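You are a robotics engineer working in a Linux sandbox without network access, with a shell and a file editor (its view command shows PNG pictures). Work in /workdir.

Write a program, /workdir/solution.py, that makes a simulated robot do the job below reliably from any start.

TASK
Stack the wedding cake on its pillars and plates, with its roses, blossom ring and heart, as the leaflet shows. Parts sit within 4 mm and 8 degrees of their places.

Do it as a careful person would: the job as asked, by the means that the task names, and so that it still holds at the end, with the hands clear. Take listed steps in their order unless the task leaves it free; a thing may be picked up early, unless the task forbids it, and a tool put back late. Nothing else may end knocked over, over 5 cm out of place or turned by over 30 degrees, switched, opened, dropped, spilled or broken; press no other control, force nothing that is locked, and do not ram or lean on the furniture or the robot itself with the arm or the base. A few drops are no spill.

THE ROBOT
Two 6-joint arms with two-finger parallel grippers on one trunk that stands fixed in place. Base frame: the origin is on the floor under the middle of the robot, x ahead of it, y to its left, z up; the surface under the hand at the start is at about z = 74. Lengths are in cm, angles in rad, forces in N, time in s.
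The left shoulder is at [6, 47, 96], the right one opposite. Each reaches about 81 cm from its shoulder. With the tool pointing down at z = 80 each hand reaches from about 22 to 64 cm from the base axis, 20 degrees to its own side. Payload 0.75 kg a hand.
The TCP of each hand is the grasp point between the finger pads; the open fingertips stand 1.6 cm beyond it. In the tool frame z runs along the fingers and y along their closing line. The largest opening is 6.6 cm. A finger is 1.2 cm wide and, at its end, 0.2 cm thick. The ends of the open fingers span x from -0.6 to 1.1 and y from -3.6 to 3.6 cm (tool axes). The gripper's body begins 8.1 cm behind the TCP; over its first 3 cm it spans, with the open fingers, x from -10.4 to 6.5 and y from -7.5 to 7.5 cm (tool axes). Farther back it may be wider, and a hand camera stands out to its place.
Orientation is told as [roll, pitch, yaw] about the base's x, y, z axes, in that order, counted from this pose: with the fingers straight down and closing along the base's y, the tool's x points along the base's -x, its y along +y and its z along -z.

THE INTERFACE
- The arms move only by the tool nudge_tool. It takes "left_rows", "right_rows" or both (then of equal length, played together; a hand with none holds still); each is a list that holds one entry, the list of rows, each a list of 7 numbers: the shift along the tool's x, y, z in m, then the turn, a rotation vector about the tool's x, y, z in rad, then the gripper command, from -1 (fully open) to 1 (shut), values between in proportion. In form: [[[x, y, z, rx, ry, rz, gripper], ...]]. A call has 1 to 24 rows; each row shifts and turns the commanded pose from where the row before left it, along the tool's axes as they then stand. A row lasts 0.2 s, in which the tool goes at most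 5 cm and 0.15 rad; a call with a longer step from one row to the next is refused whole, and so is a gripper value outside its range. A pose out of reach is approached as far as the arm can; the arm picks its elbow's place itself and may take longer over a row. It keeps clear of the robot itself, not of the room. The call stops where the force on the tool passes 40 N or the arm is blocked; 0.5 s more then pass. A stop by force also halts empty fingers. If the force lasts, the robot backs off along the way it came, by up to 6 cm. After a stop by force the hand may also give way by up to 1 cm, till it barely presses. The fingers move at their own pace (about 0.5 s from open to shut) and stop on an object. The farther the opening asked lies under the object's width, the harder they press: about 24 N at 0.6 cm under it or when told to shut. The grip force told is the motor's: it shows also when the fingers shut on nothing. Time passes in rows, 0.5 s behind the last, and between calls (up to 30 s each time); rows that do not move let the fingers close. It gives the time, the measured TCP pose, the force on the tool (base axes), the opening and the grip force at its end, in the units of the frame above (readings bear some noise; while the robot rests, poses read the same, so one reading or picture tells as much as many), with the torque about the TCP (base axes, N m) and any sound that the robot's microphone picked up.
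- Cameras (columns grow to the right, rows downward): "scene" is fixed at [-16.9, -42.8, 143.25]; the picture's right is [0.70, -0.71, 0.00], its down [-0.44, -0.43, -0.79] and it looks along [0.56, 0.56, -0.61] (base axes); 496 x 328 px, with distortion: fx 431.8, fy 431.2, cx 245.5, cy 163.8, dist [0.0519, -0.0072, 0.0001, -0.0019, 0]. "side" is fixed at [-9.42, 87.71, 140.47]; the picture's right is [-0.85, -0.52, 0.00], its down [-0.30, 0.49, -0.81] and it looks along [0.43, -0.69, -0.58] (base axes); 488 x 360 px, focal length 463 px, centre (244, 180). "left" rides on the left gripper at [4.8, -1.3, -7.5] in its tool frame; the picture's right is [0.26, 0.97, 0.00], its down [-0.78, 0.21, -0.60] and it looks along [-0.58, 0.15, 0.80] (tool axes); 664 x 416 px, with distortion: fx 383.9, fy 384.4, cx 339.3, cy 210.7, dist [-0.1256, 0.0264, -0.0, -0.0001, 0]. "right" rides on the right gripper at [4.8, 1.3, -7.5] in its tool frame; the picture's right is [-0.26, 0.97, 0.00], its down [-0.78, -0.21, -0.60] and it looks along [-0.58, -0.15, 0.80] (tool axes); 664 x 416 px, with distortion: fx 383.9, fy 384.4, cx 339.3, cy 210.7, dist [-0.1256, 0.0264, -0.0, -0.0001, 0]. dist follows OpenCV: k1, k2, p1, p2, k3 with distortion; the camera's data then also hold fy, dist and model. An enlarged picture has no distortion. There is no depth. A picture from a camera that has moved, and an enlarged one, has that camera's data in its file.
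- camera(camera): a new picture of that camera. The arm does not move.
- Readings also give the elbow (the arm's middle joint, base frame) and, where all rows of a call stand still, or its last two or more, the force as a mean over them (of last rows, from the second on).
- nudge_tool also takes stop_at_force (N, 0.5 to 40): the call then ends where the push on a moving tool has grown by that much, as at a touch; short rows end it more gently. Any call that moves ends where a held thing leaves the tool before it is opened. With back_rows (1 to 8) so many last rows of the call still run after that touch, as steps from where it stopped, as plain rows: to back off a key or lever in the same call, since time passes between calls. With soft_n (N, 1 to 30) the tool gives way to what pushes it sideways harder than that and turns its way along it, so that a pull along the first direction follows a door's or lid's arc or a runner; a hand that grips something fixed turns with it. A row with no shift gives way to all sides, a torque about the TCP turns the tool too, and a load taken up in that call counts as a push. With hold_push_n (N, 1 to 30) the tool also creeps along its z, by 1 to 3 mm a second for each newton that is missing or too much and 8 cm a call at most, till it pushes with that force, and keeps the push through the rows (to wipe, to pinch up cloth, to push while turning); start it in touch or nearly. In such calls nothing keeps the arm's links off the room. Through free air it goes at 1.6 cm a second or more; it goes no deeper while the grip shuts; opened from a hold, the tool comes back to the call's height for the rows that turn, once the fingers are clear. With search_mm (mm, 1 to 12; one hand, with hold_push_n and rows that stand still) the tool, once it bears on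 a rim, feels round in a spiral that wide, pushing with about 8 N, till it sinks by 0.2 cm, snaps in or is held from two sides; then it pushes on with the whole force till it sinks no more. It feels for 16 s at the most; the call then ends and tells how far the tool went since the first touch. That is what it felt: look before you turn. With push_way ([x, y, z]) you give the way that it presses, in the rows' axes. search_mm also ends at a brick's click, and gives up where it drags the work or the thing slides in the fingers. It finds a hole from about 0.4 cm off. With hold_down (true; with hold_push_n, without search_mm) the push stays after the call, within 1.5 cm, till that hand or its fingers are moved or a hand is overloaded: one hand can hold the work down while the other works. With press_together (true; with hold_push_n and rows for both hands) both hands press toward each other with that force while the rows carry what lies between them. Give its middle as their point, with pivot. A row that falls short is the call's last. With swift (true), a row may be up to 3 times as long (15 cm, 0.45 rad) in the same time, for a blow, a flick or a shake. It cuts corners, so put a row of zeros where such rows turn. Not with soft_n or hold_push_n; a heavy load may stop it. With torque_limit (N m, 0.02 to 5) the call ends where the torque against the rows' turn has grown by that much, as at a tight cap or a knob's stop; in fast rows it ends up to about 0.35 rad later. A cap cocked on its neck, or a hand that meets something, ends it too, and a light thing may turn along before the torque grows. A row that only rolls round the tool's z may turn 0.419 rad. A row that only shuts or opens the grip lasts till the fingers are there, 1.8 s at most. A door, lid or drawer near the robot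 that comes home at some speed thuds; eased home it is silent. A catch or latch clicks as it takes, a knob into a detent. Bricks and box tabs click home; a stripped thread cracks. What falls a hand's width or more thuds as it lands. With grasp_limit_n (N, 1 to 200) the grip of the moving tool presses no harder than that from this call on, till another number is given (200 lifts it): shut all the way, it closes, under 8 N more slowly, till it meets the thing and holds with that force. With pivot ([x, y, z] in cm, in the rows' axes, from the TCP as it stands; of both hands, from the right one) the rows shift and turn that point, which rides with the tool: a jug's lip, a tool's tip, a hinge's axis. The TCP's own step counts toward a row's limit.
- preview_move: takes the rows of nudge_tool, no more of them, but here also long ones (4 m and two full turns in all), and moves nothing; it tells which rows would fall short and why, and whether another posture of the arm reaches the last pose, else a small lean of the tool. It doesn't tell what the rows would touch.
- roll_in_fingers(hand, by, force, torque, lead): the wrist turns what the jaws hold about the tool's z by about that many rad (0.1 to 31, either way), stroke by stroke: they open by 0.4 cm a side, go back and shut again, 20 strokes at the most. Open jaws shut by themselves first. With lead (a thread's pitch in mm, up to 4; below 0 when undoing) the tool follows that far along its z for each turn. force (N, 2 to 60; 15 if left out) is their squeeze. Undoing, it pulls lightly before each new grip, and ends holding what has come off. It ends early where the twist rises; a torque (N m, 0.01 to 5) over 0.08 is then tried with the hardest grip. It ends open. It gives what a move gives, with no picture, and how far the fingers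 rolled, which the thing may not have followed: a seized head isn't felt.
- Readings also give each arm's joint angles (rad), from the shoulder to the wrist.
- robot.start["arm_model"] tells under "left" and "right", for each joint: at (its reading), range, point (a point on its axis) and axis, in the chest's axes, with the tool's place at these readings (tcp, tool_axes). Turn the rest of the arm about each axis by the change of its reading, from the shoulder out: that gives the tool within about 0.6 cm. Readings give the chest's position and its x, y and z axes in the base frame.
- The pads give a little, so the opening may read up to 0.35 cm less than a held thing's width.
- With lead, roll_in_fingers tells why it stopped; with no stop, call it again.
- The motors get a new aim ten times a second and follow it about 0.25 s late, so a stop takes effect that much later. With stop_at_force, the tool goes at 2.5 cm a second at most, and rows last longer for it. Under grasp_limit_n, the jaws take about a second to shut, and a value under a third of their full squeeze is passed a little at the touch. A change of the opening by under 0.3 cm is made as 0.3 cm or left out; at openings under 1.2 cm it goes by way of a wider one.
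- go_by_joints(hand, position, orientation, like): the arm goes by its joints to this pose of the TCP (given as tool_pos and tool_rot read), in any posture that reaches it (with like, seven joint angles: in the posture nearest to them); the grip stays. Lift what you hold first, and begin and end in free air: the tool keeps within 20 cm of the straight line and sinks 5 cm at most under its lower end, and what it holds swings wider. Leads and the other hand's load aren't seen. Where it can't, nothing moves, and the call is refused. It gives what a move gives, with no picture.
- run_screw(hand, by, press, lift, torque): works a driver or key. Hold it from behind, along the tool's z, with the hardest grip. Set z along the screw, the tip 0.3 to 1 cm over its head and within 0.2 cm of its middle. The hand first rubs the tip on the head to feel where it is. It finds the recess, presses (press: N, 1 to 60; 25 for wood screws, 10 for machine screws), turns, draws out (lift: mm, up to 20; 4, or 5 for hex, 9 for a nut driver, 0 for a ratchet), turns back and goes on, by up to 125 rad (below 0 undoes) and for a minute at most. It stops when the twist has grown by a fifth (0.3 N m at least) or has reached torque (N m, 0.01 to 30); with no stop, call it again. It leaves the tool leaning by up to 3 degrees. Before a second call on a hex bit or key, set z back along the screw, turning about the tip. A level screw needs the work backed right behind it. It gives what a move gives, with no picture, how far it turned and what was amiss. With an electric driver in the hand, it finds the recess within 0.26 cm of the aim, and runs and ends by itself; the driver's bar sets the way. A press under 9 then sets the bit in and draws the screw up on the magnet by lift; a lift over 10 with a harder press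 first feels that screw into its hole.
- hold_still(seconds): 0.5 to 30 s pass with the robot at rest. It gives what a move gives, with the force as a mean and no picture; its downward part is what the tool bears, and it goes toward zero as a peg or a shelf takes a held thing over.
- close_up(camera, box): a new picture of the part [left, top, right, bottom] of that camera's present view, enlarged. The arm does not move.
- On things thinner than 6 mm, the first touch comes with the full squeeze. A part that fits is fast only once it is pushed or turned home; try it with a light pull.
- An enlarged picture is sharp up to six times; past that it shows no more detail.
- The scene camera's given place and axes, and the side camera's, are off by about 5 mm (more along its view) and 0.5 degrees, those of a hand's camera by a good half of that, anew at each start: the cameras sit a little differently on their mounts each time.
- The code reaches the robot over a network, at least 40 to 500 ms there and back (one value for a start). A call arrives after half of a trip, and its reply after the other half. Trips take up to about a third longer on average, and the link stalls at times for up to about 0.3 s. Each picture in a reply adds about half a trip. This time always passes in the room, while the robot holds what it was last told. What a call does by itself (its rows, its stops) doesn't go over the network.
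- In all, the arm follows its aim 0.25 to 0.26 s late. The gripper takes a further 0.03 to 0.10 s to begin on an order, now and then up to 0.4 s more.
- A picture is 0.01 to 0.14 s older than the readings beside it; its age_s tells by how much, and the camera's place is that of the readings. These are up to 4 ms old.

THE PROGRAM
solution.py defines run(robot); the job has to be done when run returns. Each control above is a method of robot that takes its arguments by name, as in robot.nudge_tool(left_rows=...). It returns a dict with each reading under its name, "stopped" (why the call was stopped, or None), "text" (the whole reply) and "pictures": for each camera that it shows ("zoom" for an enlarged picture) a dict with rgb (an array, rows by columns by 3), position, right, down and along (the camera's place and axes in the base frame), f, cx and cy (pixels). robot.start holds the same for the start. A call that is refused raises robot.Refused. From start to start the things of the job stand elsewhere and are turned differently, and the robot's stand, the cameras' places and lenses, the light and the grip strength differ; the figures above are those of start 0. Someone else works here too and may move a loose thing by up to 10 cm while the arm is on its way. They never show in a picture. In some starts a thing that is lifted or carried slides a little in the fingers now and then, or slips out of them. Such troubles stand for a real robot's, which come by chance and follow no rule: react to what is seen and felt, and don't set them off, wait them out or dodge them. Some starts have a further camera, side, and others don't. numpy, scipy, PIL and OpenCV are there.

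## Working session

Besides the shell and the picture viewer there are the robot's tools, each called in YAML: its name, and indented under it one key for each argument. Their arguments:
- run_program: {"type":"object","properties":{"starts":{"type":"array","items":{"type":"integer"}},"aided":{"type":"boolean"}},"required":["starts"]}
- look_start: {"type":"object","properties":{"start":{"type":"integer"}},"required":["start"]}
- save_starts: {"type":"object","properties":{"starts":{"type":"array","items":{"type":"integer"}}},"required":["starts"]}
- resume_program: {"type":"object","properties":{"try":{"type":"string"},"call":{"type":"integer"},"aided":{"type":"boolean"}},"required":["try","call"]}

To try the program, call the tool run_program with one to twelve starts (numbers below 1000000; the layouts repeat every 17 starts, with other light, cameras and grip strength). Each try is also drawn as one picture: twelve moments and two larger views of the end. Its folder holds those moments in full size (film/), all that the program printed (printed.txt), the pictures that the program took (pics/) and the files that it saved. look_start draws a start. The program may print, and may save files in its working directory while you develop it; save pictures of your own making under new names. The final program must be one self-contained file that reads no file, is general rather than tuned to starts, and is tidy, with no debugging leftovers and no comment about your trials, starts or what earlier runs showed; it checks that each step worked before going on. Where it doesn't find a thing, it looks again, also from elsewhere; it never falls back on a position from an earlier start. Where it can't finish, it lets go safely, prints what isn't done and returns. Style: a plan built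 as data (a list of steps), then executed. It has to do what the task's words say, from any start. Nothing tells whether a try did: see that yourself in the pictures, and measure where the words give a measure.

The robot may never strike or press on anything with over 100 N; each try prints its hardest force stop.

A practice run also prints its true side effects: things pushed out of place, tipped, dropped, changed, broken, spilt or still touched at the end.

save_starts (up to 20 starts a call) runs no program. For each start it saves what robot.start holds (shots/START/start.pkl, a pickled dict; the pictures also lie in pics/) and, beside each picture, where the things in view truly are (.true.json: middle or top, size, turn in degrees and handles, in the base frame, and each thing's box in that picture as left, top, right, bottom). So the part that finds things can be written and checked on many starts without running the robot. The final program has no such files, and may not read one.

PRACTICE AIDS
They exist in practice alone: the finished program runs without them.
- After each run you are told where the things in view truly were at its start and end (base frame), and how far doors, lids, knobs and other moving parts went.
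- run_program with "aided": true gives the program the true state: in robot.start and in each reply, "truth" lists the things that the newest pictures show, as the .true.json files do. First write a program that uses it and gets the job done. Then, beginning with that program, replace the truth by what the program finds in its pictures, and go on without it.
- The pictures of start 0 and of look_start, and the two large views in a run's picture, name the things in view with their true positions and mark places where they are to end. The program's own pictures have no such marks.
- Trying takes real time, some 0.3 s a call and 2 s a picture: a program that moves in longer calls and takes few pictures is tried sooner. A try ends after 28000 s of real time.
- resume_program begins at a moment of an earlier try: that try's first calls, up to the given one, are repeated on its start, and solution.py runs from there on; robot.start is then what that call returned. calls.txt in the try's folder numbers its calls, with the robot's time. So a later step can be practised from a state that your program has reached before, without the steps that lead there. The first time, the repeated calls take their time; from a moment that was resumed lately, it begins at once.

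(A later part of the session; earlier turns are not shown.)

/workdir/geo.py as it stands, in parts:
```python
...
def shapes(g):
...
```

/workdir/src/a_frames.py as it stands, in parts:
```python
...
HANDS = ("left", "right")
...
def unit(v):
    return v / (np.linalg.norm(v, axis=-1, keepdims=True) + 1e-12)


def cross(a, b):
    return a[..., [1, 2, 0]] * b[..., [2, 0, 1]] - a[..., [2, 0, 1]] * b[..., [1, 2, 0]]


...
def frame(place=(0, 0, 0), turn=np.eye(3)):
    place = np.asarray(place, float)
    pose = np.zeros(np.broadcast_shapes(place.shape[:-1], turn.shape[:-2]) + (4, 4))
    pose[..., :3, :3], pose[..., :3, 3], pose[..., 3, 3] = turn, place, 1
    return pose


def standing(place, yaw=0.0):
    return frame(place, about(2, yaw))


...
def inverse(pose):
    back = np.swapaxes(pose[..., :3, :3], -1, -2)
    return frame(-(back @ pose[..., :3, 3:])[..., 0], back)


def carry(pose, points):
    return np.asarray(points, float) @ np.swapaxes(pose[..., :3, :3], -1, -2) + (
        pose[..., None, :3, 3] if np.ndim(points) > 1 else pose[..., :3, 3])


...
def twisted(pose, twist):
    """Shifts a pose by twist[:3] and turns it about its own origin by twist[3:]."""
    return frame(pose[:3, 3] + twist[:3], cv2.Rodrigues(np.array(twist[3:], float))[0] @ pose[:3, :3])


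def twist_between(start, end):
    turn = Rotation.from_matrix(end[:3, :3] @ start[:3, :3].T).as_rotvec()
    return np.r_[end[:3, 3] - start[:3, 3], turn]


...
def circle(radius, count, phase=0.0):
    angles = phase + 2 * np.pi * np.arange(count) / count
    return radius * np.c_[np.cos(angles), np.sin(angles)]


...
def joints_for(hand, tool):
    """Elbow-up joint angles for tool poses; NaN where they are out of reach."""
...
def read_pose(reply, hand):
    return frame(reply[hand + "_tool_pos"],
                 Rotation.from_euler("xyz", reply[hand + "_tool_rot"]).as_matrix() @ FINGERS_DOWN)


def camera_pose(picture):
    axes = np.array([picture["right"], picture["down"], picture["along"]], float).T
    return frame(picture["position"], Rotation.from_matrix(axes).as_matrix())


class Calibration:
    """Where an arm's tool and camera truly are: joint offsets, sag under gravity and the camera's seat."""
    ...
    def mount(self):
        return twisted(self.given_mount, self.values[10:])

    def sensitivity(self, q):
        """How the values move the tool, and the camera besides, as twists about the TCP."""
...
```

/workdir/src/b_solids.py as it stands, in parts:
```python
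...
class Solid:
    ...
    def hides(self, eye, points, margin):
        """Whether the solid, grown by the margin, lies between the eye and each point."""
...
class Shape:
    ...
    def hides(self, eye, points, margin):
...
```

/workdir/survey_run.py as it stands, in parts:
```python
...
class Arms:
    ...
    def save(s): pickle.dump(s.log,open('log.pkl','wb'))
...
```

```bash
cd /workdir/src; cat > d_vision.py <<'E'

# ---------------------------------------------------------------- pictures and model fitting

def spread(shift, turn):
    """The information matrix of a pose known to within these shifts and turns."""
    return np.diag(np.r_[np.broadcast_to(shift, 3), np.broadcast_to(turn, 3)] ** -2.0)


class Thing:
    """A body and what is believed about its pose; a held one's pose is in the holder's tool frame."""

    def __init__(self, kind, pose, holder=None):
        self.kind, self.shape, self.pose, self.holder = kind, SHAPES[kind], pose, holder
        self.expect(spread(0.1, 0.02))
        self.score = self.seen = 0.0
        self.covariance = np.eye(6)

    def expect(self, info, pose=None):
        self.mean, self.info = self.pose if pose is None else pose, info
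        return self

    def error(self):
        return twist_between(self.mean, self.pose)

    def update(self, step):
        self.pose = twisted(self.pose, step)

    @property
    def place(self):
        return self.pose[:3, 3]

    @property
    def middle(self):
        return carry(self.pose, self.shape.centre)


class Slack:
    """The small error of an arm's calibration in one posture."""

    def __init__(self, shift=0.12, turn=0.003):
        self.twist, self.info = np.zeros(6), spread(shift, turn)

    def error(self):
        return self.twist

    def update(self, step):
        self.twist = self.twist + step


@dataclass
class Posture:
    """An arm's state while a picture was taken."""
    calibration: Calibration
    q: np.ndarray
    opening: float
    slack: Slack

    def tool(self):
        return twisted(self.calibration.tool(self.q), self.slack.twist)


@dataclass
class Outline:
    """Points on the visible edges of a thing in one picture."""
    points: np.ndarray
    pixels: np.ndarray
    normals: np.ndarray
    scale: np.ndarray
    paints: np.ndarray
    weights: np.ndarray


def gripper_parts(hand, opening):
    return [Thing("finger+", frame([0, opening / 2, 0]), hand), Thing("finger-", frame([0, -opening / 2, 0]), hand),
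            Thing("hand", frame(), hand)]


def sample(image, pixels):
    pixels = pixels.astype(np.float32)
    flat = pixels.reshape(len(pixels), -1, 2)
    values = cv2.remap(image, flat, None, cv2.INTER_LINEAR, borderMode=cv2.BORDER_REPLICATE)
    return values.reshape(pixels.shape[:-1] + image.shape[2:])


class View:
    """An undistorted picture of a hand's camera."""

    def __init__(self, hand, picture, postures, balance=(1, 1, 1)):
        self.hand, self.postures = hand, postures
        self.image = cv2.GaussianBlur(picture["rgb"].astype(np.float32), (0, 0), 0.8) * np.float32(balance)
        self.focal, self.centre = picture["f"], np.array([picture["cx"], picture["cy"]]) - 0.5
        self.size = np.array(self.image.shape[1::-1])
        self.grippers = [part for name, posture in postures.items() for part in gripper_parts(name, posture.opening)]
        self.refresh()

    def refresh(self):
        self.tools = {hand: posture.tool() for hand, posture in self.postures.items()}
        self.camera = self.tools[self.hand] @ self.postures[self.hand].calibration.mount()
        self.eye = self.camera[:3, 3]

    def pose_of(self, thing):
        return self.tools[thing.holder] @ thing.pose if thing.holder else thing.pose

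    def project(self, points):
        local = (points - self.eye) @ self.camera[:3, :3]
        return local[..., :2] / local[..., 2:].clip(0.5) * self.focal + self.centre, local[..., 2]

    def rays(self, pixels):
        flat = (np.asarray(pixels, float) - self.centre) / self.focal
        return unit(np.concatenate([flat, np.ones_like(flat[..., :1])], -1) @ self.camera[:3, :3].T)

    def inside(self, pixels, depth, border=3):
        return (depth > 2) & (pixels > border).all(-1) & (pixels < self.size - 1 - border).all(-1)

    def hidden(self, points, scene, subject=None):
        hidden = np.zeros(len(points), bool)
        bodies = [*self.grippers, *scene]
        poses = np.array([self.pose_of(body) for body in bodies])
        towards = np.array([carry(pose, body.shape.centre) for pose, body in zip(poses, bodies)]) - self.eye
        along = unit(points - self.eye) @ towards.T
        radii = np.array([body.shape.radius for body in bodies]) + 0.1
        for index in np.flatnonzero(((towards ** 2).sum(1) - along.clip(0) ** 2 < radii ** 2).any(0)):
            body, back, rest = bodies[index], inverse(poses[index]), np.flatnonzero(~hidden)
            margin = 0.08 if index < len(self.grippers) and body is not subject else -0.025
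            hidden[rest] = body.shape.hides(carry(back, self.eye), carry(back, points[rest]), margin)
        return hidden

    def outline(self, thing, scene=()):
        pose, edges = self.pose_of(thing), thing.shape.edges
        gaze = carry(inverse(pose), self.eye) - edges[:, :3]
        one, two = (gaze * edges[:, 6:9]).sum(1) > 0, (gaze * edges[:, 9:12]).sum(1) > 0
        edges = edges[(one != two) | (one & (edges[:, 12] > 0))]
        points = carry(pose, edges[:, :3])
        pixels, depth = self.project(points)
        keep = np.flatnonzero(self.inside(pixels, depth))
        if len(keep):
            known = any(thing is body for body in [*self.grippers, *scene])
            keep = keep[~self.hidden(points[keep], scene if known else [*scene, thing], thing)]
        edges, points, pixels, scale = edges[keep], points[keep], pixels[keep], self.focal / depth[keep]
        along = (self.project(points + 0.01 * edges[:, 3:6] @ pose[:3, :3].T)[0] - pixels) / 0.01
        outward = self.project(points + 0.01 * (edges[:, 6:9] + edges[:, 9:12]) @ pose[:3, :3].T)[0] - pixels
        normals = unit(along[:, ::-1] * [1, -1])
        normals *= np.where((normals * outward).sum(1) < 0, -1, 1)[:, None]
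        weights = edges[:, 14] * (np.linalg.norm(along, axis=1) / scale).clip(0, 1)
        return Outline(points, pixels, normals, scale, edges[:, 13].astype(int), weights)

    def seek(self, line, reach, shift=0.0):
        """For each outline point: how far out the likeliest edge lies, in pixels, and how clear it is."""
        reach = np.maximum(reach * line.scale, 2.2)
        half = int(min(reach.max(), 40)) + 5
        steps = np.arange(-half, half + 1)
        across = line.normals[:, None, None] * steps[:, None, None]
        beside = (line.normals[:, ::-1] * [1, -1])[:, None, None] * np.array([-1.0, 0, 1])[:, None]
        strip = sample(self.image, (line.pixels + shift)[:, None, None] + across + beside)
        profile = strip.mean(2)
        rise = np.zeros(profile.shape[:2])
        rise[:, 1:-1] = np.linalg.norm(profile[:, 2:] - profile[:, :-2], axis=-1)
        drift = np.linalg.norm(strip[:, :, 2] - strip[:, :, 0], axis=-1)
        contrast = rise / (ndimage.uniform_filter1d(profile.mean(-1), 5, axis=1) + 25)
        clear = contrast ** 2 / (contrast ** 2 + 0.05 ** 2) * rise ** 2 / (rise ** 2 + 2 * drift ** 2 + 1e-6)
        clear *= 0.15 + 0.85 * paint_match(np.roll(profile, 2, 1), line.paints)
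        peak = (rise > np.roll(rise, 1, 1)) & (rise >= np.roll(rise, -1, 1)) & (abs(steps) <= reach[:, None] + 1)
        merit = peak * clear * contrast ** 0.3 * np.exp(-(steps / reach[:, None]) ** 2)
        rows, best = np.arange(len(reach)), merit.argmax(1).clip(1, 2 * half - 1)
        before, at, after = (rise[rows, best + k] for k in (-1, 0, 1))
        fine = (0.5 * (before - after) / np.minimum(before - 2 * at + after, -1e-6)).clip(-0.5, 0.5)
        offset = steps[best] + fine + (line.normals * shift).sum(1)
        return offset, clear[rows, best] * peak[rows, best]

    def slide(self, line, reach):
        """The shift in pixels, within the reach in cm, that best lays an outline on the picture's edges."""
        scale = np.median(line.scale)
        shrink = max(1.0, scale / 22)
        span = int(np.ceil(reach * scale / shrink))
        spots = line.pixels / shrink
        corner = np.floor(spots.min(0)) - span - 4
        width, height = (np.ceil(spots.max(0)) + span + 5 - corner).astype(int)
        soft = cv2.GaussianBlur(self.image, (0, 0), 0.4 * shrink) if shrink > 1.3 else self.image
        patch = cv2.warpAffine(soft, np.c_[np.eye(2) * shrink, corner * shrink], (width, height),
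                               flags=cv2.INTER_LINEAR | cv2.WARP_INVERSE_MAP, borderMode=cv2.BORDER_REPLICATE)
        edges = edge_maps(patch)
        paints = {paint: 0.15 + 0.85 * paint_match(patch[None], np.array([paint]))[0] for paint in set(line.paints)}
        bins = np.round(np.arctan2(line.normals[:, 1], line.normals[:, 0]) / np.pi * 8).astype(int) % 8
        first = np.round(spots - corner).astype(int) - span
        inner = np.round(spots - corner - 2 * line.normals).astype(int) - span
        size = 2 * span + 1
        total = np.zeros((size, size), np.float32)
        for (x, y), (u, v), slot, paint, weight in zip(first, inner, bins, line.paints, line.weights):
            total += weight * edges[slot][y:y + size, x:x + size] * paints[paint][v:v + size, u:u + size]
        shifts = np.dstack(np.meshgrid(np.arange(size), np.arange(size))) - span
        total *= 1 - 0.15 * (shifts ** 2).sum(-1) / span ** 2
        return shifts.reshape(-1, 2)[total.argmax()] * shrink


def edge_maps(image):
    """How clear an edge there is at each pixel, for eight directions."""
    level = cv2.blur(image.mean(-1), (5, 5)) + 25
    gx, gy = (cv2.Sobel(image, cv2.CV_32F, *order, scale=0.25) / level[..., None] for order in ((1, 0), (0, 1)))
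    xx, xy, yy = (gx * gx).sum(-1), (gx * gy).sum(-1), (gy * gy).sum(-1)
    maps = []
    for angle in np.arange(8) * np.pi / 8:
        c, s = np.float32(np.cos(angle)), np.float32(np.sin(angle))
        power = (c * c * xx + 2 * c * s * xy + s * s * yy).clip(0)
        maps.append(power / (power + 0.08 ** 2) * (power / (xx + yy + 1e-9)) ** 3)
    return maps


def fit(views, things, scene=(), loose=(), reach=(0.3, 0.2, 0.12, 0.08), slide=0.0, steady=False, calibrate=False):
    """Moves the loose things, and the views unless they are steady, till the things' edges match the pictures.

    Sets each thing's score (the share of its visible outline that was found) and covariance.
    """
    postures = [posture for view in views for posture in view.postures.values()]
    blocks = list(loose) + ([] if steady else [posture.slack for posture in postures])
    blocks = list(dict.fromkeys(blocks + [posture.calibration for posture in postures if calibrate]))
    ends = np.cumsum([0] + [len(item.info) for item in blocks])
    columns = {item: np.arange(ends[k], ends[k + 1]) for k, item in enumerate(blocks)}
    prior = np.zeros((ends[-1], ends[-1]))
    for item in blocks:
        prior[np.ix_(columns[item], columns[item])] = item.info
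    scene = list(dict.fromkeys([*scene, *things]))
    for stage, distance in enumerate(reach):
        terms = []
        for view in views:
            fingers = [part for part in view.grippers if calibrate and part.holder == view.hand]
            for thing in [*things, *fingers]:
                line = view.outline(thing, scene)
                if len(line.weights) < 4:
                    continue
                sliding = slide and stage == 0 and line.weights.sum() > 1.5
                offset, clear = view.seek(line, distance, view.slide(line, slide) if sliding else 0.0)
                terms.append((thing, line, offset, clear, *derivatives(view, thing, line, columns)))
        bias = np.concatenate([item.error() for item in blocks]) if blocks else np.zeros(0)
        step = np.zeros(ends[-1])
        for tolerance in (slide + distance if stage == 0 else distance) * np.array([1.0, 0.6, 0.4, 0.3]):
            normal, pull = prior.copy(), -prior @ bias
            for thing, line, offset, clear, index, slope in terms:
                miss = (offset - slope @ step[index]) / np.maximum(tolerance * line.scale, 0.7)
                weight = line.weights * clear / (1 + miss ** 2) ** 2 / 0.4 / (0.4 ** 2 + (0.012 * line.scale) ** 2)
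                normal[np.ix_(index, index)] += slope.T @ (slope * weight[:, None])
                pull[index] += slope.T @ (weight * offset)
            step = np.linalg.solve(normal, pull)
        for item in blocks:
            item.update(step[columns[item]])
        for view in views if not steady else ():
            view.refresh()
    covariance = np.linalg.inv(normal)
    for thing in things:
        found = thing.seen = 0.0
        for subject, line, offset, clear, index, slope in terms:
            if subject is thing:
                miss = (offset - slope @ step[index]) / np.maximum(0.05 * line.scale, 1.1)
                found += (line.weights * clear * np.exp(-0.5 * miss ** 2)).sum()
                thing.seen += line.weights.sum()
        thing.score = found / (thing.seen + 0.5)
        if thing in columns:
            thing.covariance = covariance[np.ix_(columns[thing], columns[thing])]


def derivatives(view, thing, line, columns):
    """Which unknowns move an outline across itself in the picture, and by how many pixels each."""
    flat = (line.pixels - view.centre) / view.focal
    push = (np.c_[line.normals, -(line.normals * flat).sum(1)] * line.scale[:, None]) @ view.camera[:3, :3].T
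    parts = {}

    def lever(origin):
        return np.c_[push, cross(line.points - origin, push)]

    def add(item, slope):
        if item in columns:
            parts[item] = parts.get(item, 0) + slope

    own = lever(view.pose_of(thing)[:3, 3])
    add(thing, own @ np.kron(np.eye(2), view.tools[thing.holder][:3, :3]) if thing.holder else own)
    for hand, sign in [(view.hand, -1)] + ([(thing.holder, 1)] if thing.holder else []):
        posture, slope = view.postures[hand], sign * lever(view.tools[hand][:3, 3])
        add(posture.slack, slope)
        if posture.calibration in columns:
            joints, seat = posture.calibration.sensitivity(posture.q)
            add(posture.calibration, slope @ (joints + seat if sign < 0 else joints))
    if not parts:
        return np.zeros(0, int), np.zeros((len(push), 0))
    return np.concatenate([columns[item] for item in parts]), np.hstack(list(parts.values()))

E
cd /workdir; cat > mk.sh <<'E'
cat src/a_frames.py src/b_solids.py src/d_vision.py > core.py
cat >> core.py <<'F'
SHAPES={}
def paint_match(colours,paints): return np.ones(colours.shape[:-1],np.float32)
F
E
sh mk.sh; cat > dv.py <<'E'
import pickle,time,sys
from PIL import Image
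import core
from core import *
import geo
np.set_printoptions(precision=2,suppress=True,linewidth=200)
SHAPES.update(geo.shapes(geo.G))
MOUNTS={}
_s=pickle.load(open('shots/0/start.pkl','rb'))
for h in HANDS: MOUNTS[h]=inverse(read_pose(_s,h))@camera_pose(_s['pictures'][h])
def mkview(l,cal,slack=None,cls=View):
    h=l['h'];P={}
    for k in HANDS:
        t=camera_pose(l['pic'])@inverse(MOUNTS[h]) if k==h else read_pose(l['r'],k)
        P[k]=Posture(cal[k],joints_for(k,t),l['r'][k+'_gripper_width'],slack[k] if slack else Slack())
    v=cls(h,l['pic'],P);v.rgb=l['pic']['rgb'];v.name=l.get('name');return v
def load(path):
    L=pickle.load(open(path+'/log.pkl','rb'));cal={h:Calibration(h,MOUNTS[h]) for h in HANDS}
    return L,cal,[mkview(l,cal) for l in L if l['kind']=='pic' and l['h'] in HANDS]
def draw(view,things,scene=(),z=1,box=None,fingers=True,gamma=1):
    im=(255*(np.clip(view.image,0,255)/255)**gamma).astype(np.uint8);x0=y0=0
    if box is not None: x0,y0,x1,y1=[int(b) for b in box];x0=max(x0,0);y0=max(y0,0);im=im[y0:y1,x0:x1]
    im=cv2.resize(im,None,fx=z,fy=z,interpolation=cv2.INTER_CUBIC)
    sc=list(dict.fromkeys([*scene,*things]))
    for t in list(things)+(view.grippers if fingers else []):
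        ln=view.outline(t,sc)
        for p in ln.pixels:
            cv2.circle(im,tuple(np.round(((p-[x0,y0]+0.5)*z-0.5)*16).astype(int).tolist()),12,(255,0,0) if t.holder is None else (0,255,255),-1,cv2.LINE_AA,4)
    return im
def grid(ims,out,cols=3):
    H=max(i.shape[0] for i in ims);W=max(i.shape[1] for i in ims);M=np.zeros((H*((len(ims)+cols-1)//cols),W*cols,3),np.uint8)
    for k,i in enumerate(ims): M[k//cols*H:k//cols*H+i.shape[0],k%cols*W:k%cols*W+i.shape[1]]=i
    Image.fromarray(M).save(out)
E
python3 - <<'E'
from dv import *
print(MOUNTS)
L,cal,V=load('runs/005_start7')
print([(v.hand[0],round(v.focal),v.centre.round(1).tolist(),l['box']) for v,l in zip(V,[l for l in L if l['kind']=='pic'])][:8])
cal['left'].values[:6]=np.radians([-0.13,0.52,-0.54,-1.02,1.54,-1.07]);cal['right'].values[:6]=np.radians([0.77,0.24,-0.06,-2.68,0.26,-0.14])
c=[t for t in L[0]['r']['truth'] if t['name'].startswith('bottom')][0]
cake=Thing('bottom',standing([*c['centre'][:2],74],np.radians(c['yaw']+90)))
for v in V: v.refresh()
V=[v for v in V if v.focal<340]
t=time.time();fit(V,[cake],slide=1.0,calibrate=True);print(time.time()-t,cake.score)
fit(V,[cake],calibrate=True,reach=(0.2,0.12,0.08,0.08));print(cake.score)
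for h in HANDS: print(np.degrees(cal[h].values[:10]),cal[h].values[10:13],np.degrees(cal[h].values[13:]))
grid([draw(V[i],[cake],z=1.5) for i in(0,3,20,25)],'view/a.png',2)
E
```

```text
{'left': array([[ 0.26, -0.78, -0.58,  4.83],
       [ 0.97,  0.21,  0.15, -1.3 ],
       [-0.  , -0.6 ,  0.8 , -7.39],
       [ 0.  ,  0.  ,  0.  ,  1.  ]]), 'right': array([[-0.25, -0.78, -0.58,  4.71],
       [ 0.97, -0.2 , -0.15,  1.29],
       [-0.  , -0.6 ,  0.8 , -7.26],
       [ 0.  ,  0.  ,  0.  ,  1.  ]])}
[('l', 384, [338.8, 210.2], None), ('l', 794, [329.7, 461.3], [190, 0, 490, 188]), ('l', 825, [329.7, 177.1], [190, 130, 490, 318]), ('l', 384, [338.8, 210.2], None), ('l', 794, [329.7, 461.3], [190, 0, 490, 188]), ('l', 825, [329.7, 177.1], [190, 130, 490, 318]), ('l', 336, [339.5, 209.7], [0, 0, 664, 416]), ('l', 336, [339.5, 209.7], [0, 0, 664, 416])]
1.6570994853973389 0.6025571425233004
0.6013415462478722
[-0.28  0.7  -0.61 -0.92  1.83 -1.19 -0.04  0.01  1.01  0.7 ] [ 0.02  0.06 -0.01] [ 0.11 -0.81  0.15]
[ 1.06  1.06 -1.01 -3.08  0.91 -0.23  0.   -0.01  0.59  1.25] [ 0.2   0.21 -0.39] [ 0.57 -1.12  0.41]
```

View /workdir/view/a.png

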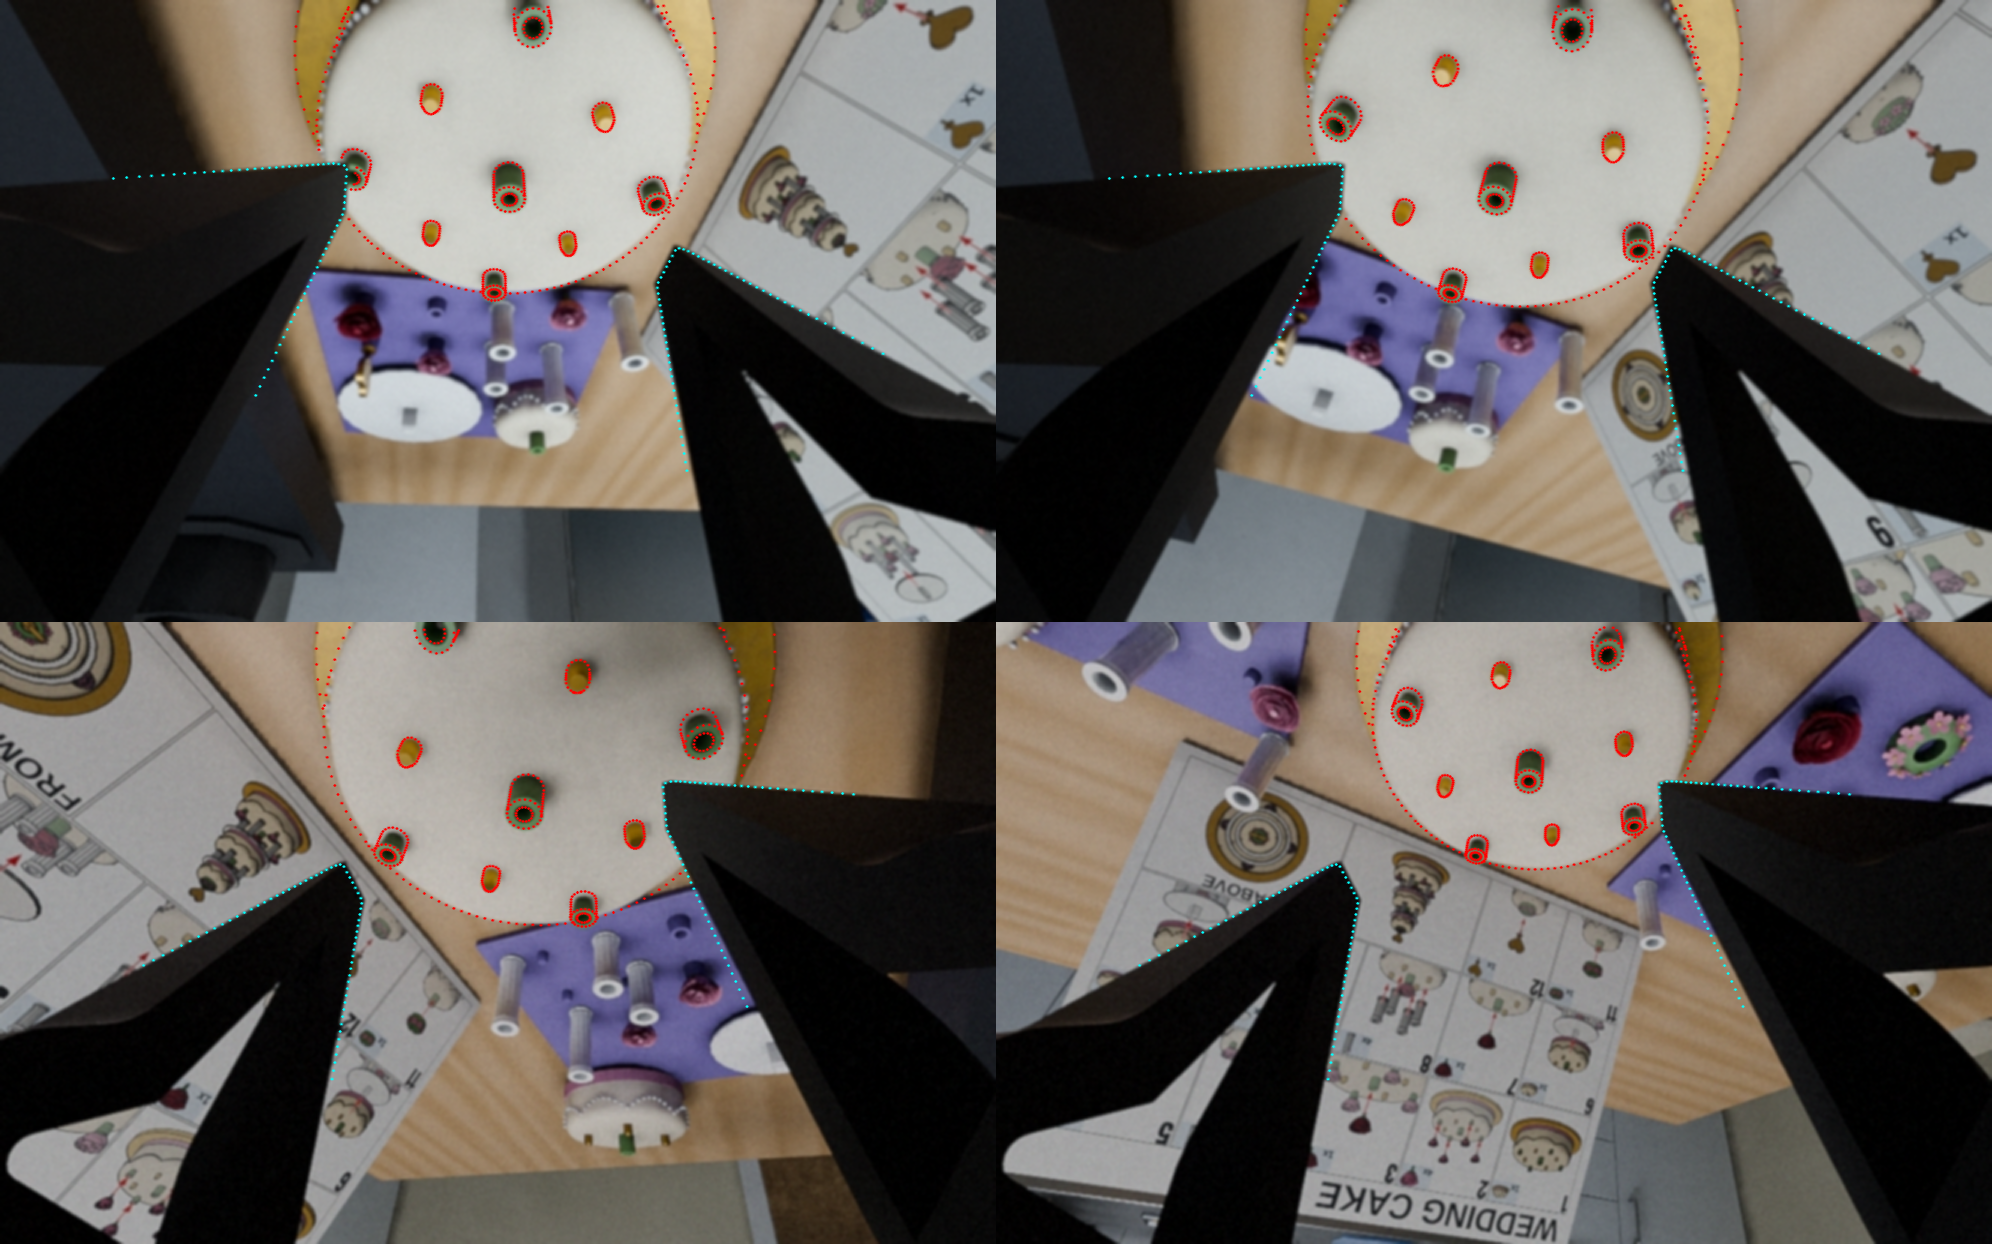

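```bash
cd /workdir; python3 - <<'E'
from dv import *
for run in('005','007','008'):
    L=pickle.load(open(f'runs/{run}_start7/log.pkl','rb'))
    print([(l['name'],l['h'][0],round(l['pic']['f']),l['box'] is not None) for l in L if l['kind']=='pic' and (l['name'] or run=='005')][:60])
for t in L[0]['r']['truth']: print(t['name'],t['centre'],t['yaw'],t['tilt'])
E
sed -n '/^def run/,$p' runs/007_start7/solution.py | head -50
```

```text
[(None, 'l', 384, False), ('l0a', 'l', 794, True), ('l0b', 'l', 825, True), (None, 'l', 384, False), ('l1a', 'l', 794, True), ('l1b', 'l', 825, True), (None, 'l', 336, True), (None, 'l', 336, True), (None, 'l', 336, True), (None, 'l', 336, True), (None, 'l', 336, True), (None, 'l', 336, True), (None, 'l', 336, True), (None, 'l', 336, True), (None, 'l', 336, True), (None, 'l', 336, True), (None, 'l', 336, True), (None, 'l', 336, True), (None, 'l', 336, True), (None, 'l', 336, True), (None, 'l', 336, True), (None, 'l', 336, True), (None, 'r', 336, True), (None, 'r', 336, True), (None, 'r', 336, True), (None, 'r', 336, True), (None, 'r', 336, True), (None, 'r', 336, True), (None, 'r', 336, True), (None, 'r', 336, True), (None, 'r', 336, True), (None, 'r', 336, True), (None, 'r', 336, True), (None, 'r', 336, True), (None, 'r', 336, True), (None, 'r', 336, True), (None, 'r', 336, True), (None, 'r', 336, True)]
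[('rtray', 'r', 336, True), ('ltray', 'l', 336, True), ('lplate_pre', 'r', 336, True), ('lplate_at', 'r', 336, True), ('lplate_own', 'r', 336, True), ('lplate_side', 'l', 687, True), ('lplate_under', 'l', 732, True), ('pillar_pre', 'r', 336, True), ('pillar_at', 'r', 336, True), ('pillar_own', 'r', 336, True), ('pillar_side', 'l', 1033, True), ('pillar_under', 'l', 1110, True), ('pink_pre', 'r', 336, True), ('pink_at', 'r', 336, True), ('pink_own', 'r', 336, True), ('pink_side', 'l', 1700, True), ('pink_under', 'l', 1828, True), ('red_pre', 'l', 336, True), ('red_at', 'l', 336, True), ('red_own', 'l', 336, True), ('red_side', 'r', 1705, True), ('red_under', 'r', 1828, True), ('mid_pre', 'l', 336, True), ('mid_at', 'l', 336, True), ('mid_own', 'l', 336, True), ('mid_side', 'r', 813, True), ('mid_under', 'r', 856, True)]
[('grip0_6.6', 'l', 727, True), ('tip0_6.6', 'l', 2130, True), ('grip0_2.0', 'l', 727, True), ('tip0_2.0', 'l', 2130, True), ('grip1_6.6', 'l', 727, True), ('tip1_6.6', 'l', 2130, True), ('grip1_2.0', 'l', 731, True), ('tip1_2.0', 'l', 2117, True), ('own6.6', 'r', 336, True), ('own5', 'r', 336, True), ('own4', 'r', 336, True), ('own3', 'r', 336, True), ('own2', 'r', 336, True), ('own1', 'r', 336, True), ('own0', 'r', 336, True), ('top_pre', 'r', 336, True), ('top_at', 'r', 336, True), ('top_own', 'r', 336, True), ('top_side', 'l', 1030, True), ('top_under', 'l', 1104, True), ('heart_pre', 'r', 336, True), ('heart_at', 'r', 336, True), ('heart_own', 'r', 336, True), ('heart_side', 'l', 1398, True), ('heart_under', 'l', 1510, True), ('splate_pre', 'l', 336, True), ('splate_at', 'l', 336, True), ('splate_own', 'l', 336, True), ('splate_side', 'r', 927, True), ('splate_under', 'r', 993, True), ('ring_pre', 'l', 336, True), ('ring_at', 'l', 336, True), ('ring_own',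 'l', 336, True), ('ring_side', 'r', 1708, True), ('ring_under', 'r', 1854, True)]
def run(robot):
  A=TA(robot)
  try:
    Y=np.pi/2
    A.to('right',[27,-22,100],toolR(0,-0.15));A.pic('right',[0,0,664,416],'rtray')
    A.to('left',[27,32,100],toolR(0,-0.15));A.pic('left',[0,0,664,416],'ltray')
    def show(h,name,x,y,z,az,tilt,w,half,drop,stilt,lim=15):
        o='left' if h=='right' else 'right';s=SG[h]
        R=toolR(az,tilt)
        A.to(o,[33,s*22,100],toolR(-s*Y,0.6))
        A.to(h,[x,y,z+12],R,g=gw(w));A.to(h,[x,y,z+4],R,n=1)
        A.pic(h,[0,0,664,416],name+'_pre')
        A.to(h,[x,y,z],R,n=3)
        A.pic(h,[0,0,664,416],name+'_at')
        A.grip(h,1,grasp_limit_n=lim)
        A.to(h,[x,y,z+8],R);A.pic(h,[0,0,664,416],name+'_own')
        A.to(h,[33,-s*15,98],toolR(s*Y,tilt))
        A.to(h,[33,-s*4,100],toolR(s*Y,tilt),n=1)
        A.to(o,[33,s*9,99.5],toolR(-s*Y,1.15),n=1)
        A.zoom(o,[33,-s*4,100-drop],half,name+'_side')
        A.to(h,[33,-s*4,102],toolR(s*Y,stilt),n=1)
        A.to(o,[33,s*9,97],toolR(-s*Y,1.25),n=1)
        A.zoom(o,[33,-s*4,102-drop],half,name+'_under')
        A.to(o,[33,s*22,100],toolR(-s*Y,0.6))
        A.to(h,[33,-s*15,98],toolR(s*Y,tilt))
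        A.to(h,[x,y,z+8],R);A.to(h,[x,y,z+1.5],R,n=2);A.to(h,[x,y,z+0.1],R,n=2)
        A.grip(h,gw(w));A.to(h,[x,y,z+12],R)
    show('right','lplate',28.2,-27.1,78.3,0,0.2,4,6,2,1.0)
    show('right','pillar',40.8,-16.5,80.3,0.6,0.3,3.5,4,2.5,1.0)
    show('right','pink',30.6,-16.5,77.8,0,0.3,4.5,2.5,1.5,0.9)
    show('left','red',26.2,20.0,78.2,-0.5,0.2,5.5,2.5,1.5,0.9)
    show('left','mid',41.6,45.6,81.3,0,0.1,4,5,4,0.6,lim=25)
  finally:
    A.save()Traceback (most recent call last):
  File "<stdin>", line 5, in <module>
KeyError: 'truth'
```

```bash
cd /workdir; cat > gfit.py <<'E'
from dv import *
import inspect
from scipy.spatial import cKDTree
exec(inspect.getsource(core.fit).replace("calibrate and part.holder == view.hand","calibrate and (part.holder == view.hand or getattr(view,'both',0))"),core.__dict__)
fit=core.fit
Thing.shape=property(lambda s:SHAPES[s.kind],lambda s,v:None)
class Geom:
    def __init__(s,names,sig=0.15):
        s.names=names;s.x0=np.array([geo.G[n] for n in names]);s.info=np.eye(len(names))/sig**2;s.build()
    def build(s):
        SHAPES.update(geo.shapes(geo.G));s.D={k:np.zeros((len(v.edges),3,len(s.names))) for k,v in SHAPES.items()};s.tree={k:cKDTree(v.edges[:,:3]) for k,v in SHAPES.items()}
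        for i,n in enumerate(s.names):
            g=dict(geo.G);g[n]+=1e-6
            for k,v in geo.shapes(g).items():
                if v.edges.shape==SHAPES[k].edges.shape: s.D[k][:,:,i]=(v.edges[:,:3]-SHAPES[k].edges[:,:3])/1e-6
    def error(s): return np.array([geo.G[n] for n in s.names])-s.x0
    def update(s,d):
        for n,x in zip(s.names,d): geo.G[n]+=x
        s.build()
    def show(s): print(', '.join(f'{n}={geo.G[n]:.3f}' for n in s.names))
_d=core.derivatives
def deriv(view,thing,line,columns):
    idx,sl=_d(view,thing,line,columns)
    for g in columns:
        if isinstance(g,Geom):
            pose=view.pose_of(thing);rows=g.tree[thing.kind].query(carry(inverse(pose),line.points))[1]
            flat=(line.pixels-view.centre)/view.focal
            push=(np.c_[line.normals,-(line.normals*flat).sum(1)]*line.scale[:,None])@view.camera[:3,:3].T@pose[:3,:3]
            idx=np.r_[idx,columns[g]];sl=np.c_[sl,np.einsum('ni,nik->nk',push,g.D[thing.kind][rows])]
    return idx,sl
core.derivatives=deriv
def saveG(): pickle.dump(geo.G,open('G.pkl','wb'))
import os
if os.path.exists('G.pkl'): geo.G.update(pickle.load(open('G.pkl','rb')));SHAPES.update(geo.shapes(geo.G))
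E
cat > g1.py <<'E'
from gfit import *
L,cal,V=load('runs/005_start7');V=[v for v in V if v.focal<340]
cal['left'].values[:6]=np.radians([-0.13,0.52,-0.54,-1.02,1.54,-1.07]);cal['right'].values[:6]=np.radians([0.77,0.24,-0.06,-2.68,0.26,-0.14])
c=[t for t in L[0]['r']['truth'] if t['name'].startswith('bottom')][0]
cake=Thing('bottom',standing([*c['centre'][:2],74],np.radians(c['yaw']+90)))
for v in V: v.refresh()
fit(V,[cake],slide=1.0,calibrate=True)
L8=pickle.load(open('runs/008_start7/log.pkl','rb'))
W=[mkview(l,cal) for l in L8 if l['kind']=='pic' and l['name'][:3] in('gri','tip','own')]
for w in W: w.both=1
for v in V+W:
    for p in v.postures.values(): p.slack.info=spread(0.08,0.002)
f=Geom([n for n in geo.G if n[:2]=='f_' and n!='f_tz'],0.4)
fit(V+W,[cake],loose=[f],calibrate=True,reach=(0.5,0.4,0.3,0.2,0.12,0.08));f.show()
g=Geom(f.names+'board_z b_rib_r b_rib_z b_r b_top sock_r sock_hole cup_R cup_r cup_hole cup_z b_peg_R peg_r peg_tip peg_h peg_taper'.split(),0.3)
fit(V+W,[cake],loose=[g],calibrate=True,reach=(0.3,0.2,0.12,0.08,0.08));g.show();print(cake.score)
for h in HANDS: print(np.degrees(cal[h].values[:10]),cal[h].values[10:13],np.degrees(cal[h].values[13:]))
print(np.std([v.postures[v.hand].slack.twist*[10,10,10,57,57,57] for v in V],0))
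saveG();pickle.dump({h:cal[h].values for h in HANDS},open('cal7.pkl','wb'))
grid([draw(W[i],[],gamma=0.6) for i in(0,1,3,4,5,7,8,11,13)],'view/a.png',3)
E
time python3 g1.py
```

```text
Traceback (most recent call last):
  File "/workdir/g1.py", line 9, in <module>
    W=[mkview(l,cal) for l in L8 if l['kind']=='pic' and l['name'][:3] in('gri','tip','own')]
                                                         ~~~~~~~~~^^^^
TypeError: 'NoneType' object is not subscriptable

real	0m2.111s
user	0m2.282s
sys	0m0.129s
```

View /workdir/view/a.png

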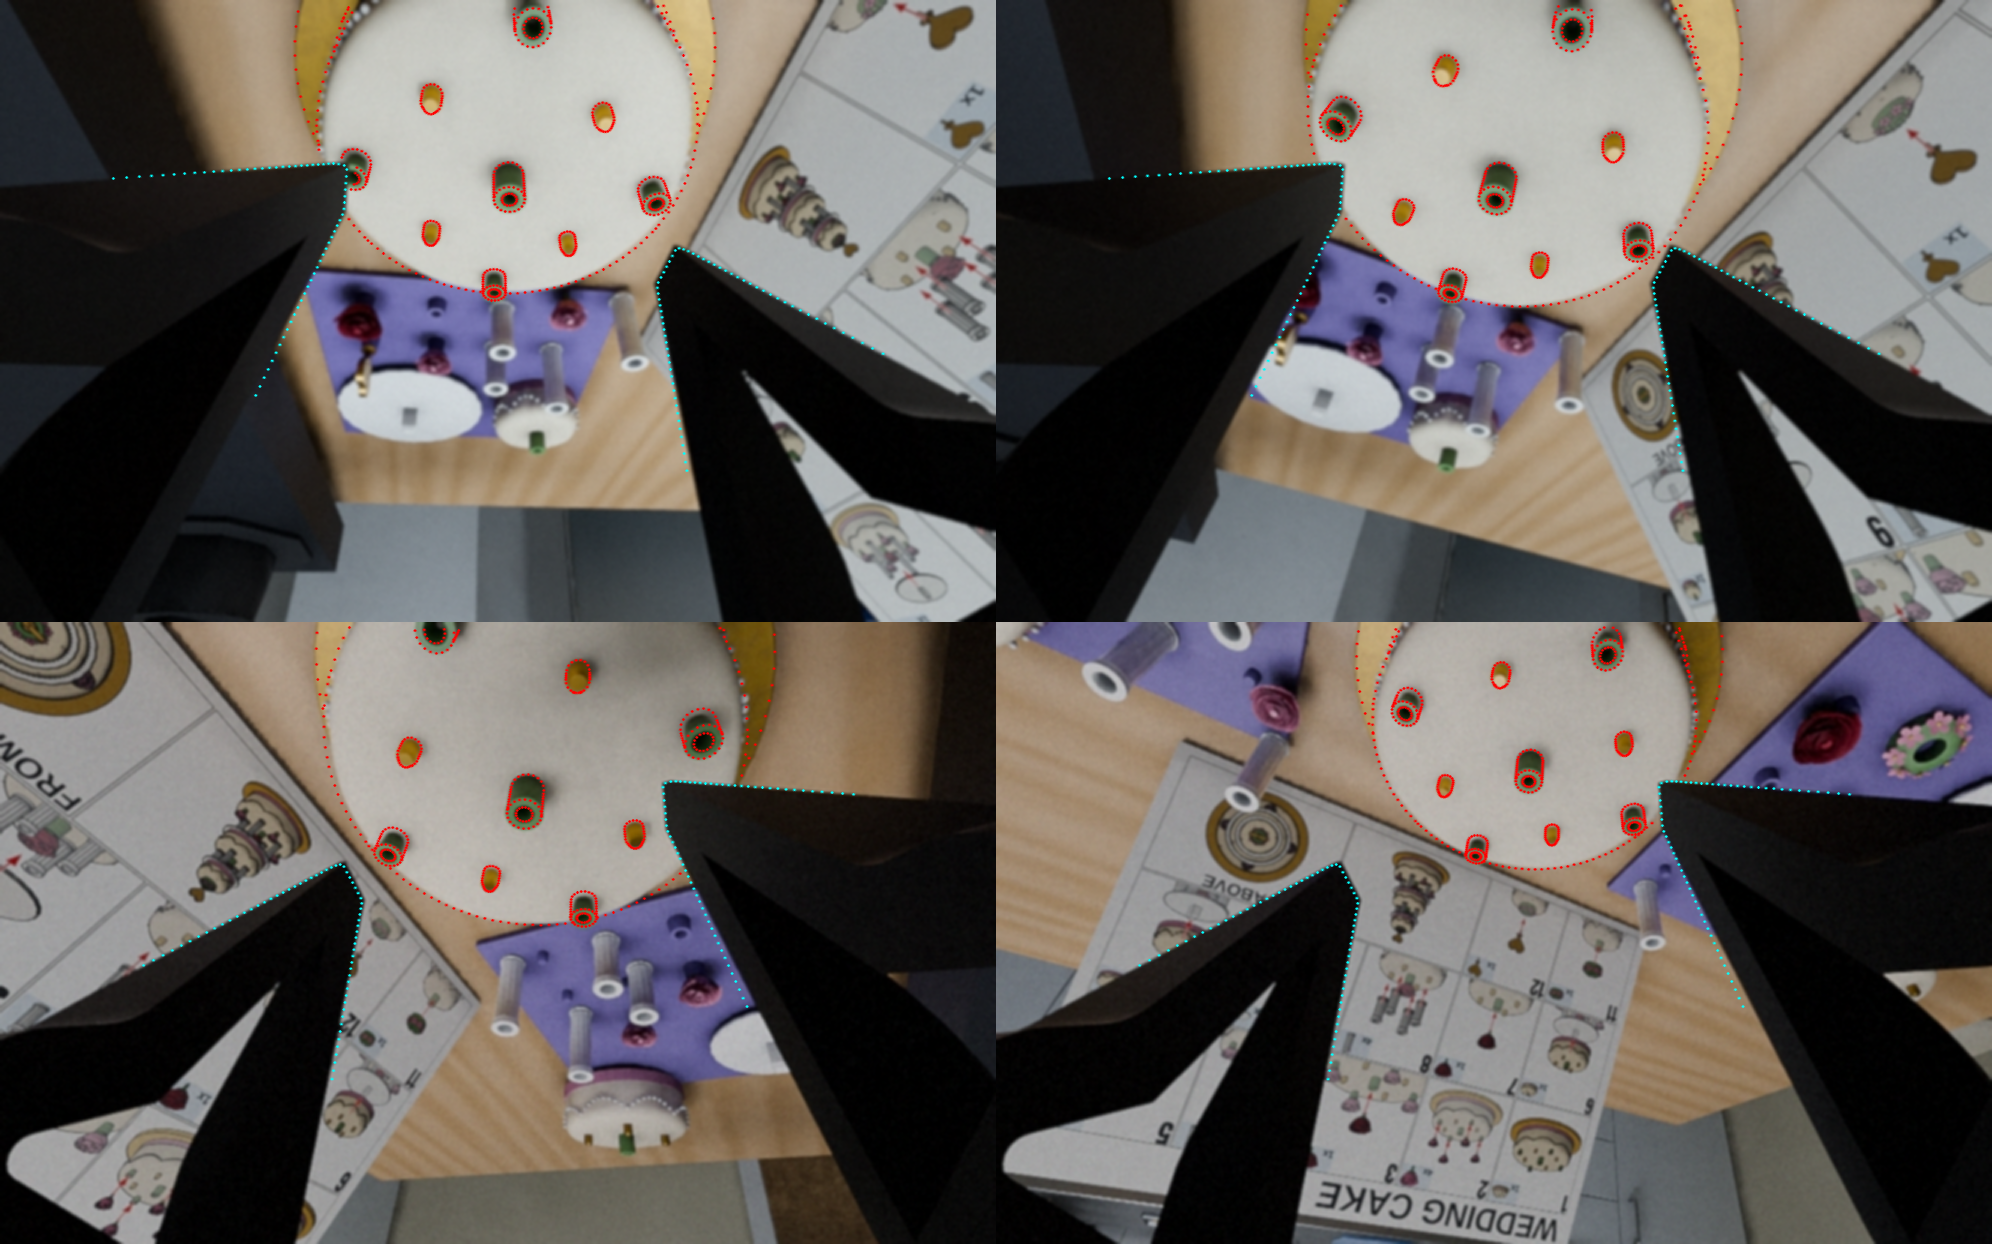

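```bash
cd /workdir; sed -i "s/l\['name'\]\[:3\]/(l['name'] or '')[:3]/" g1.py; time python3 g1.py
```

```text
f_tx0=-0.226, f_tx1=0.767, f_ty0=-0.000, f_ty1=0.139, f_bx0=-2.231, f_bx1=1.618, f_by0=0.559, f_by1=2.593, f_bx2=1.867, f_bx3=-2.298
f_tx0=-0.189, f_tx1=0.806, f_ty0=0.006, f_ty1=0.144, f_bx0=-2.178, f_bx1=1.534, f_by0=0.550, f_by1=2.599, f_bx2=1.892, f_bx3=-2.280, board_z=1.011, b_rib_r=9.065, b_rib_z=2.017, b_r=8.768, b_top=6.507, sock_r=0.787, sock_hole=0.382, cup_R=7.230, cup_r=0.673, cup_hole=0.391, cup_z=7.696, b_peg_R=5.254, peg_r=0.424, peg_tip=0.311, peg_h=0.943, peg_taper=0.287
0.7155774015531569
[-0.14  0.96 -0.53 -0.98  1.69 -0.99 -0.07 -0.02 -0.35 -0.18] [-0.07  0.01 -0.26] [-0.15  0.28  0.13]
[ 1.07  0.62 -0.63 -3.13  0.48  0.23  0.02 -0.02 -0.84  0.4 ] [ 0.12  0.12 -0.63] [ 0.29 -0.03  0.04]
[0.44 0.4  0.5  0.05 0.06 0.04]
real	0m11.031s
user	0m12.121s
sys	0m0.176s
```

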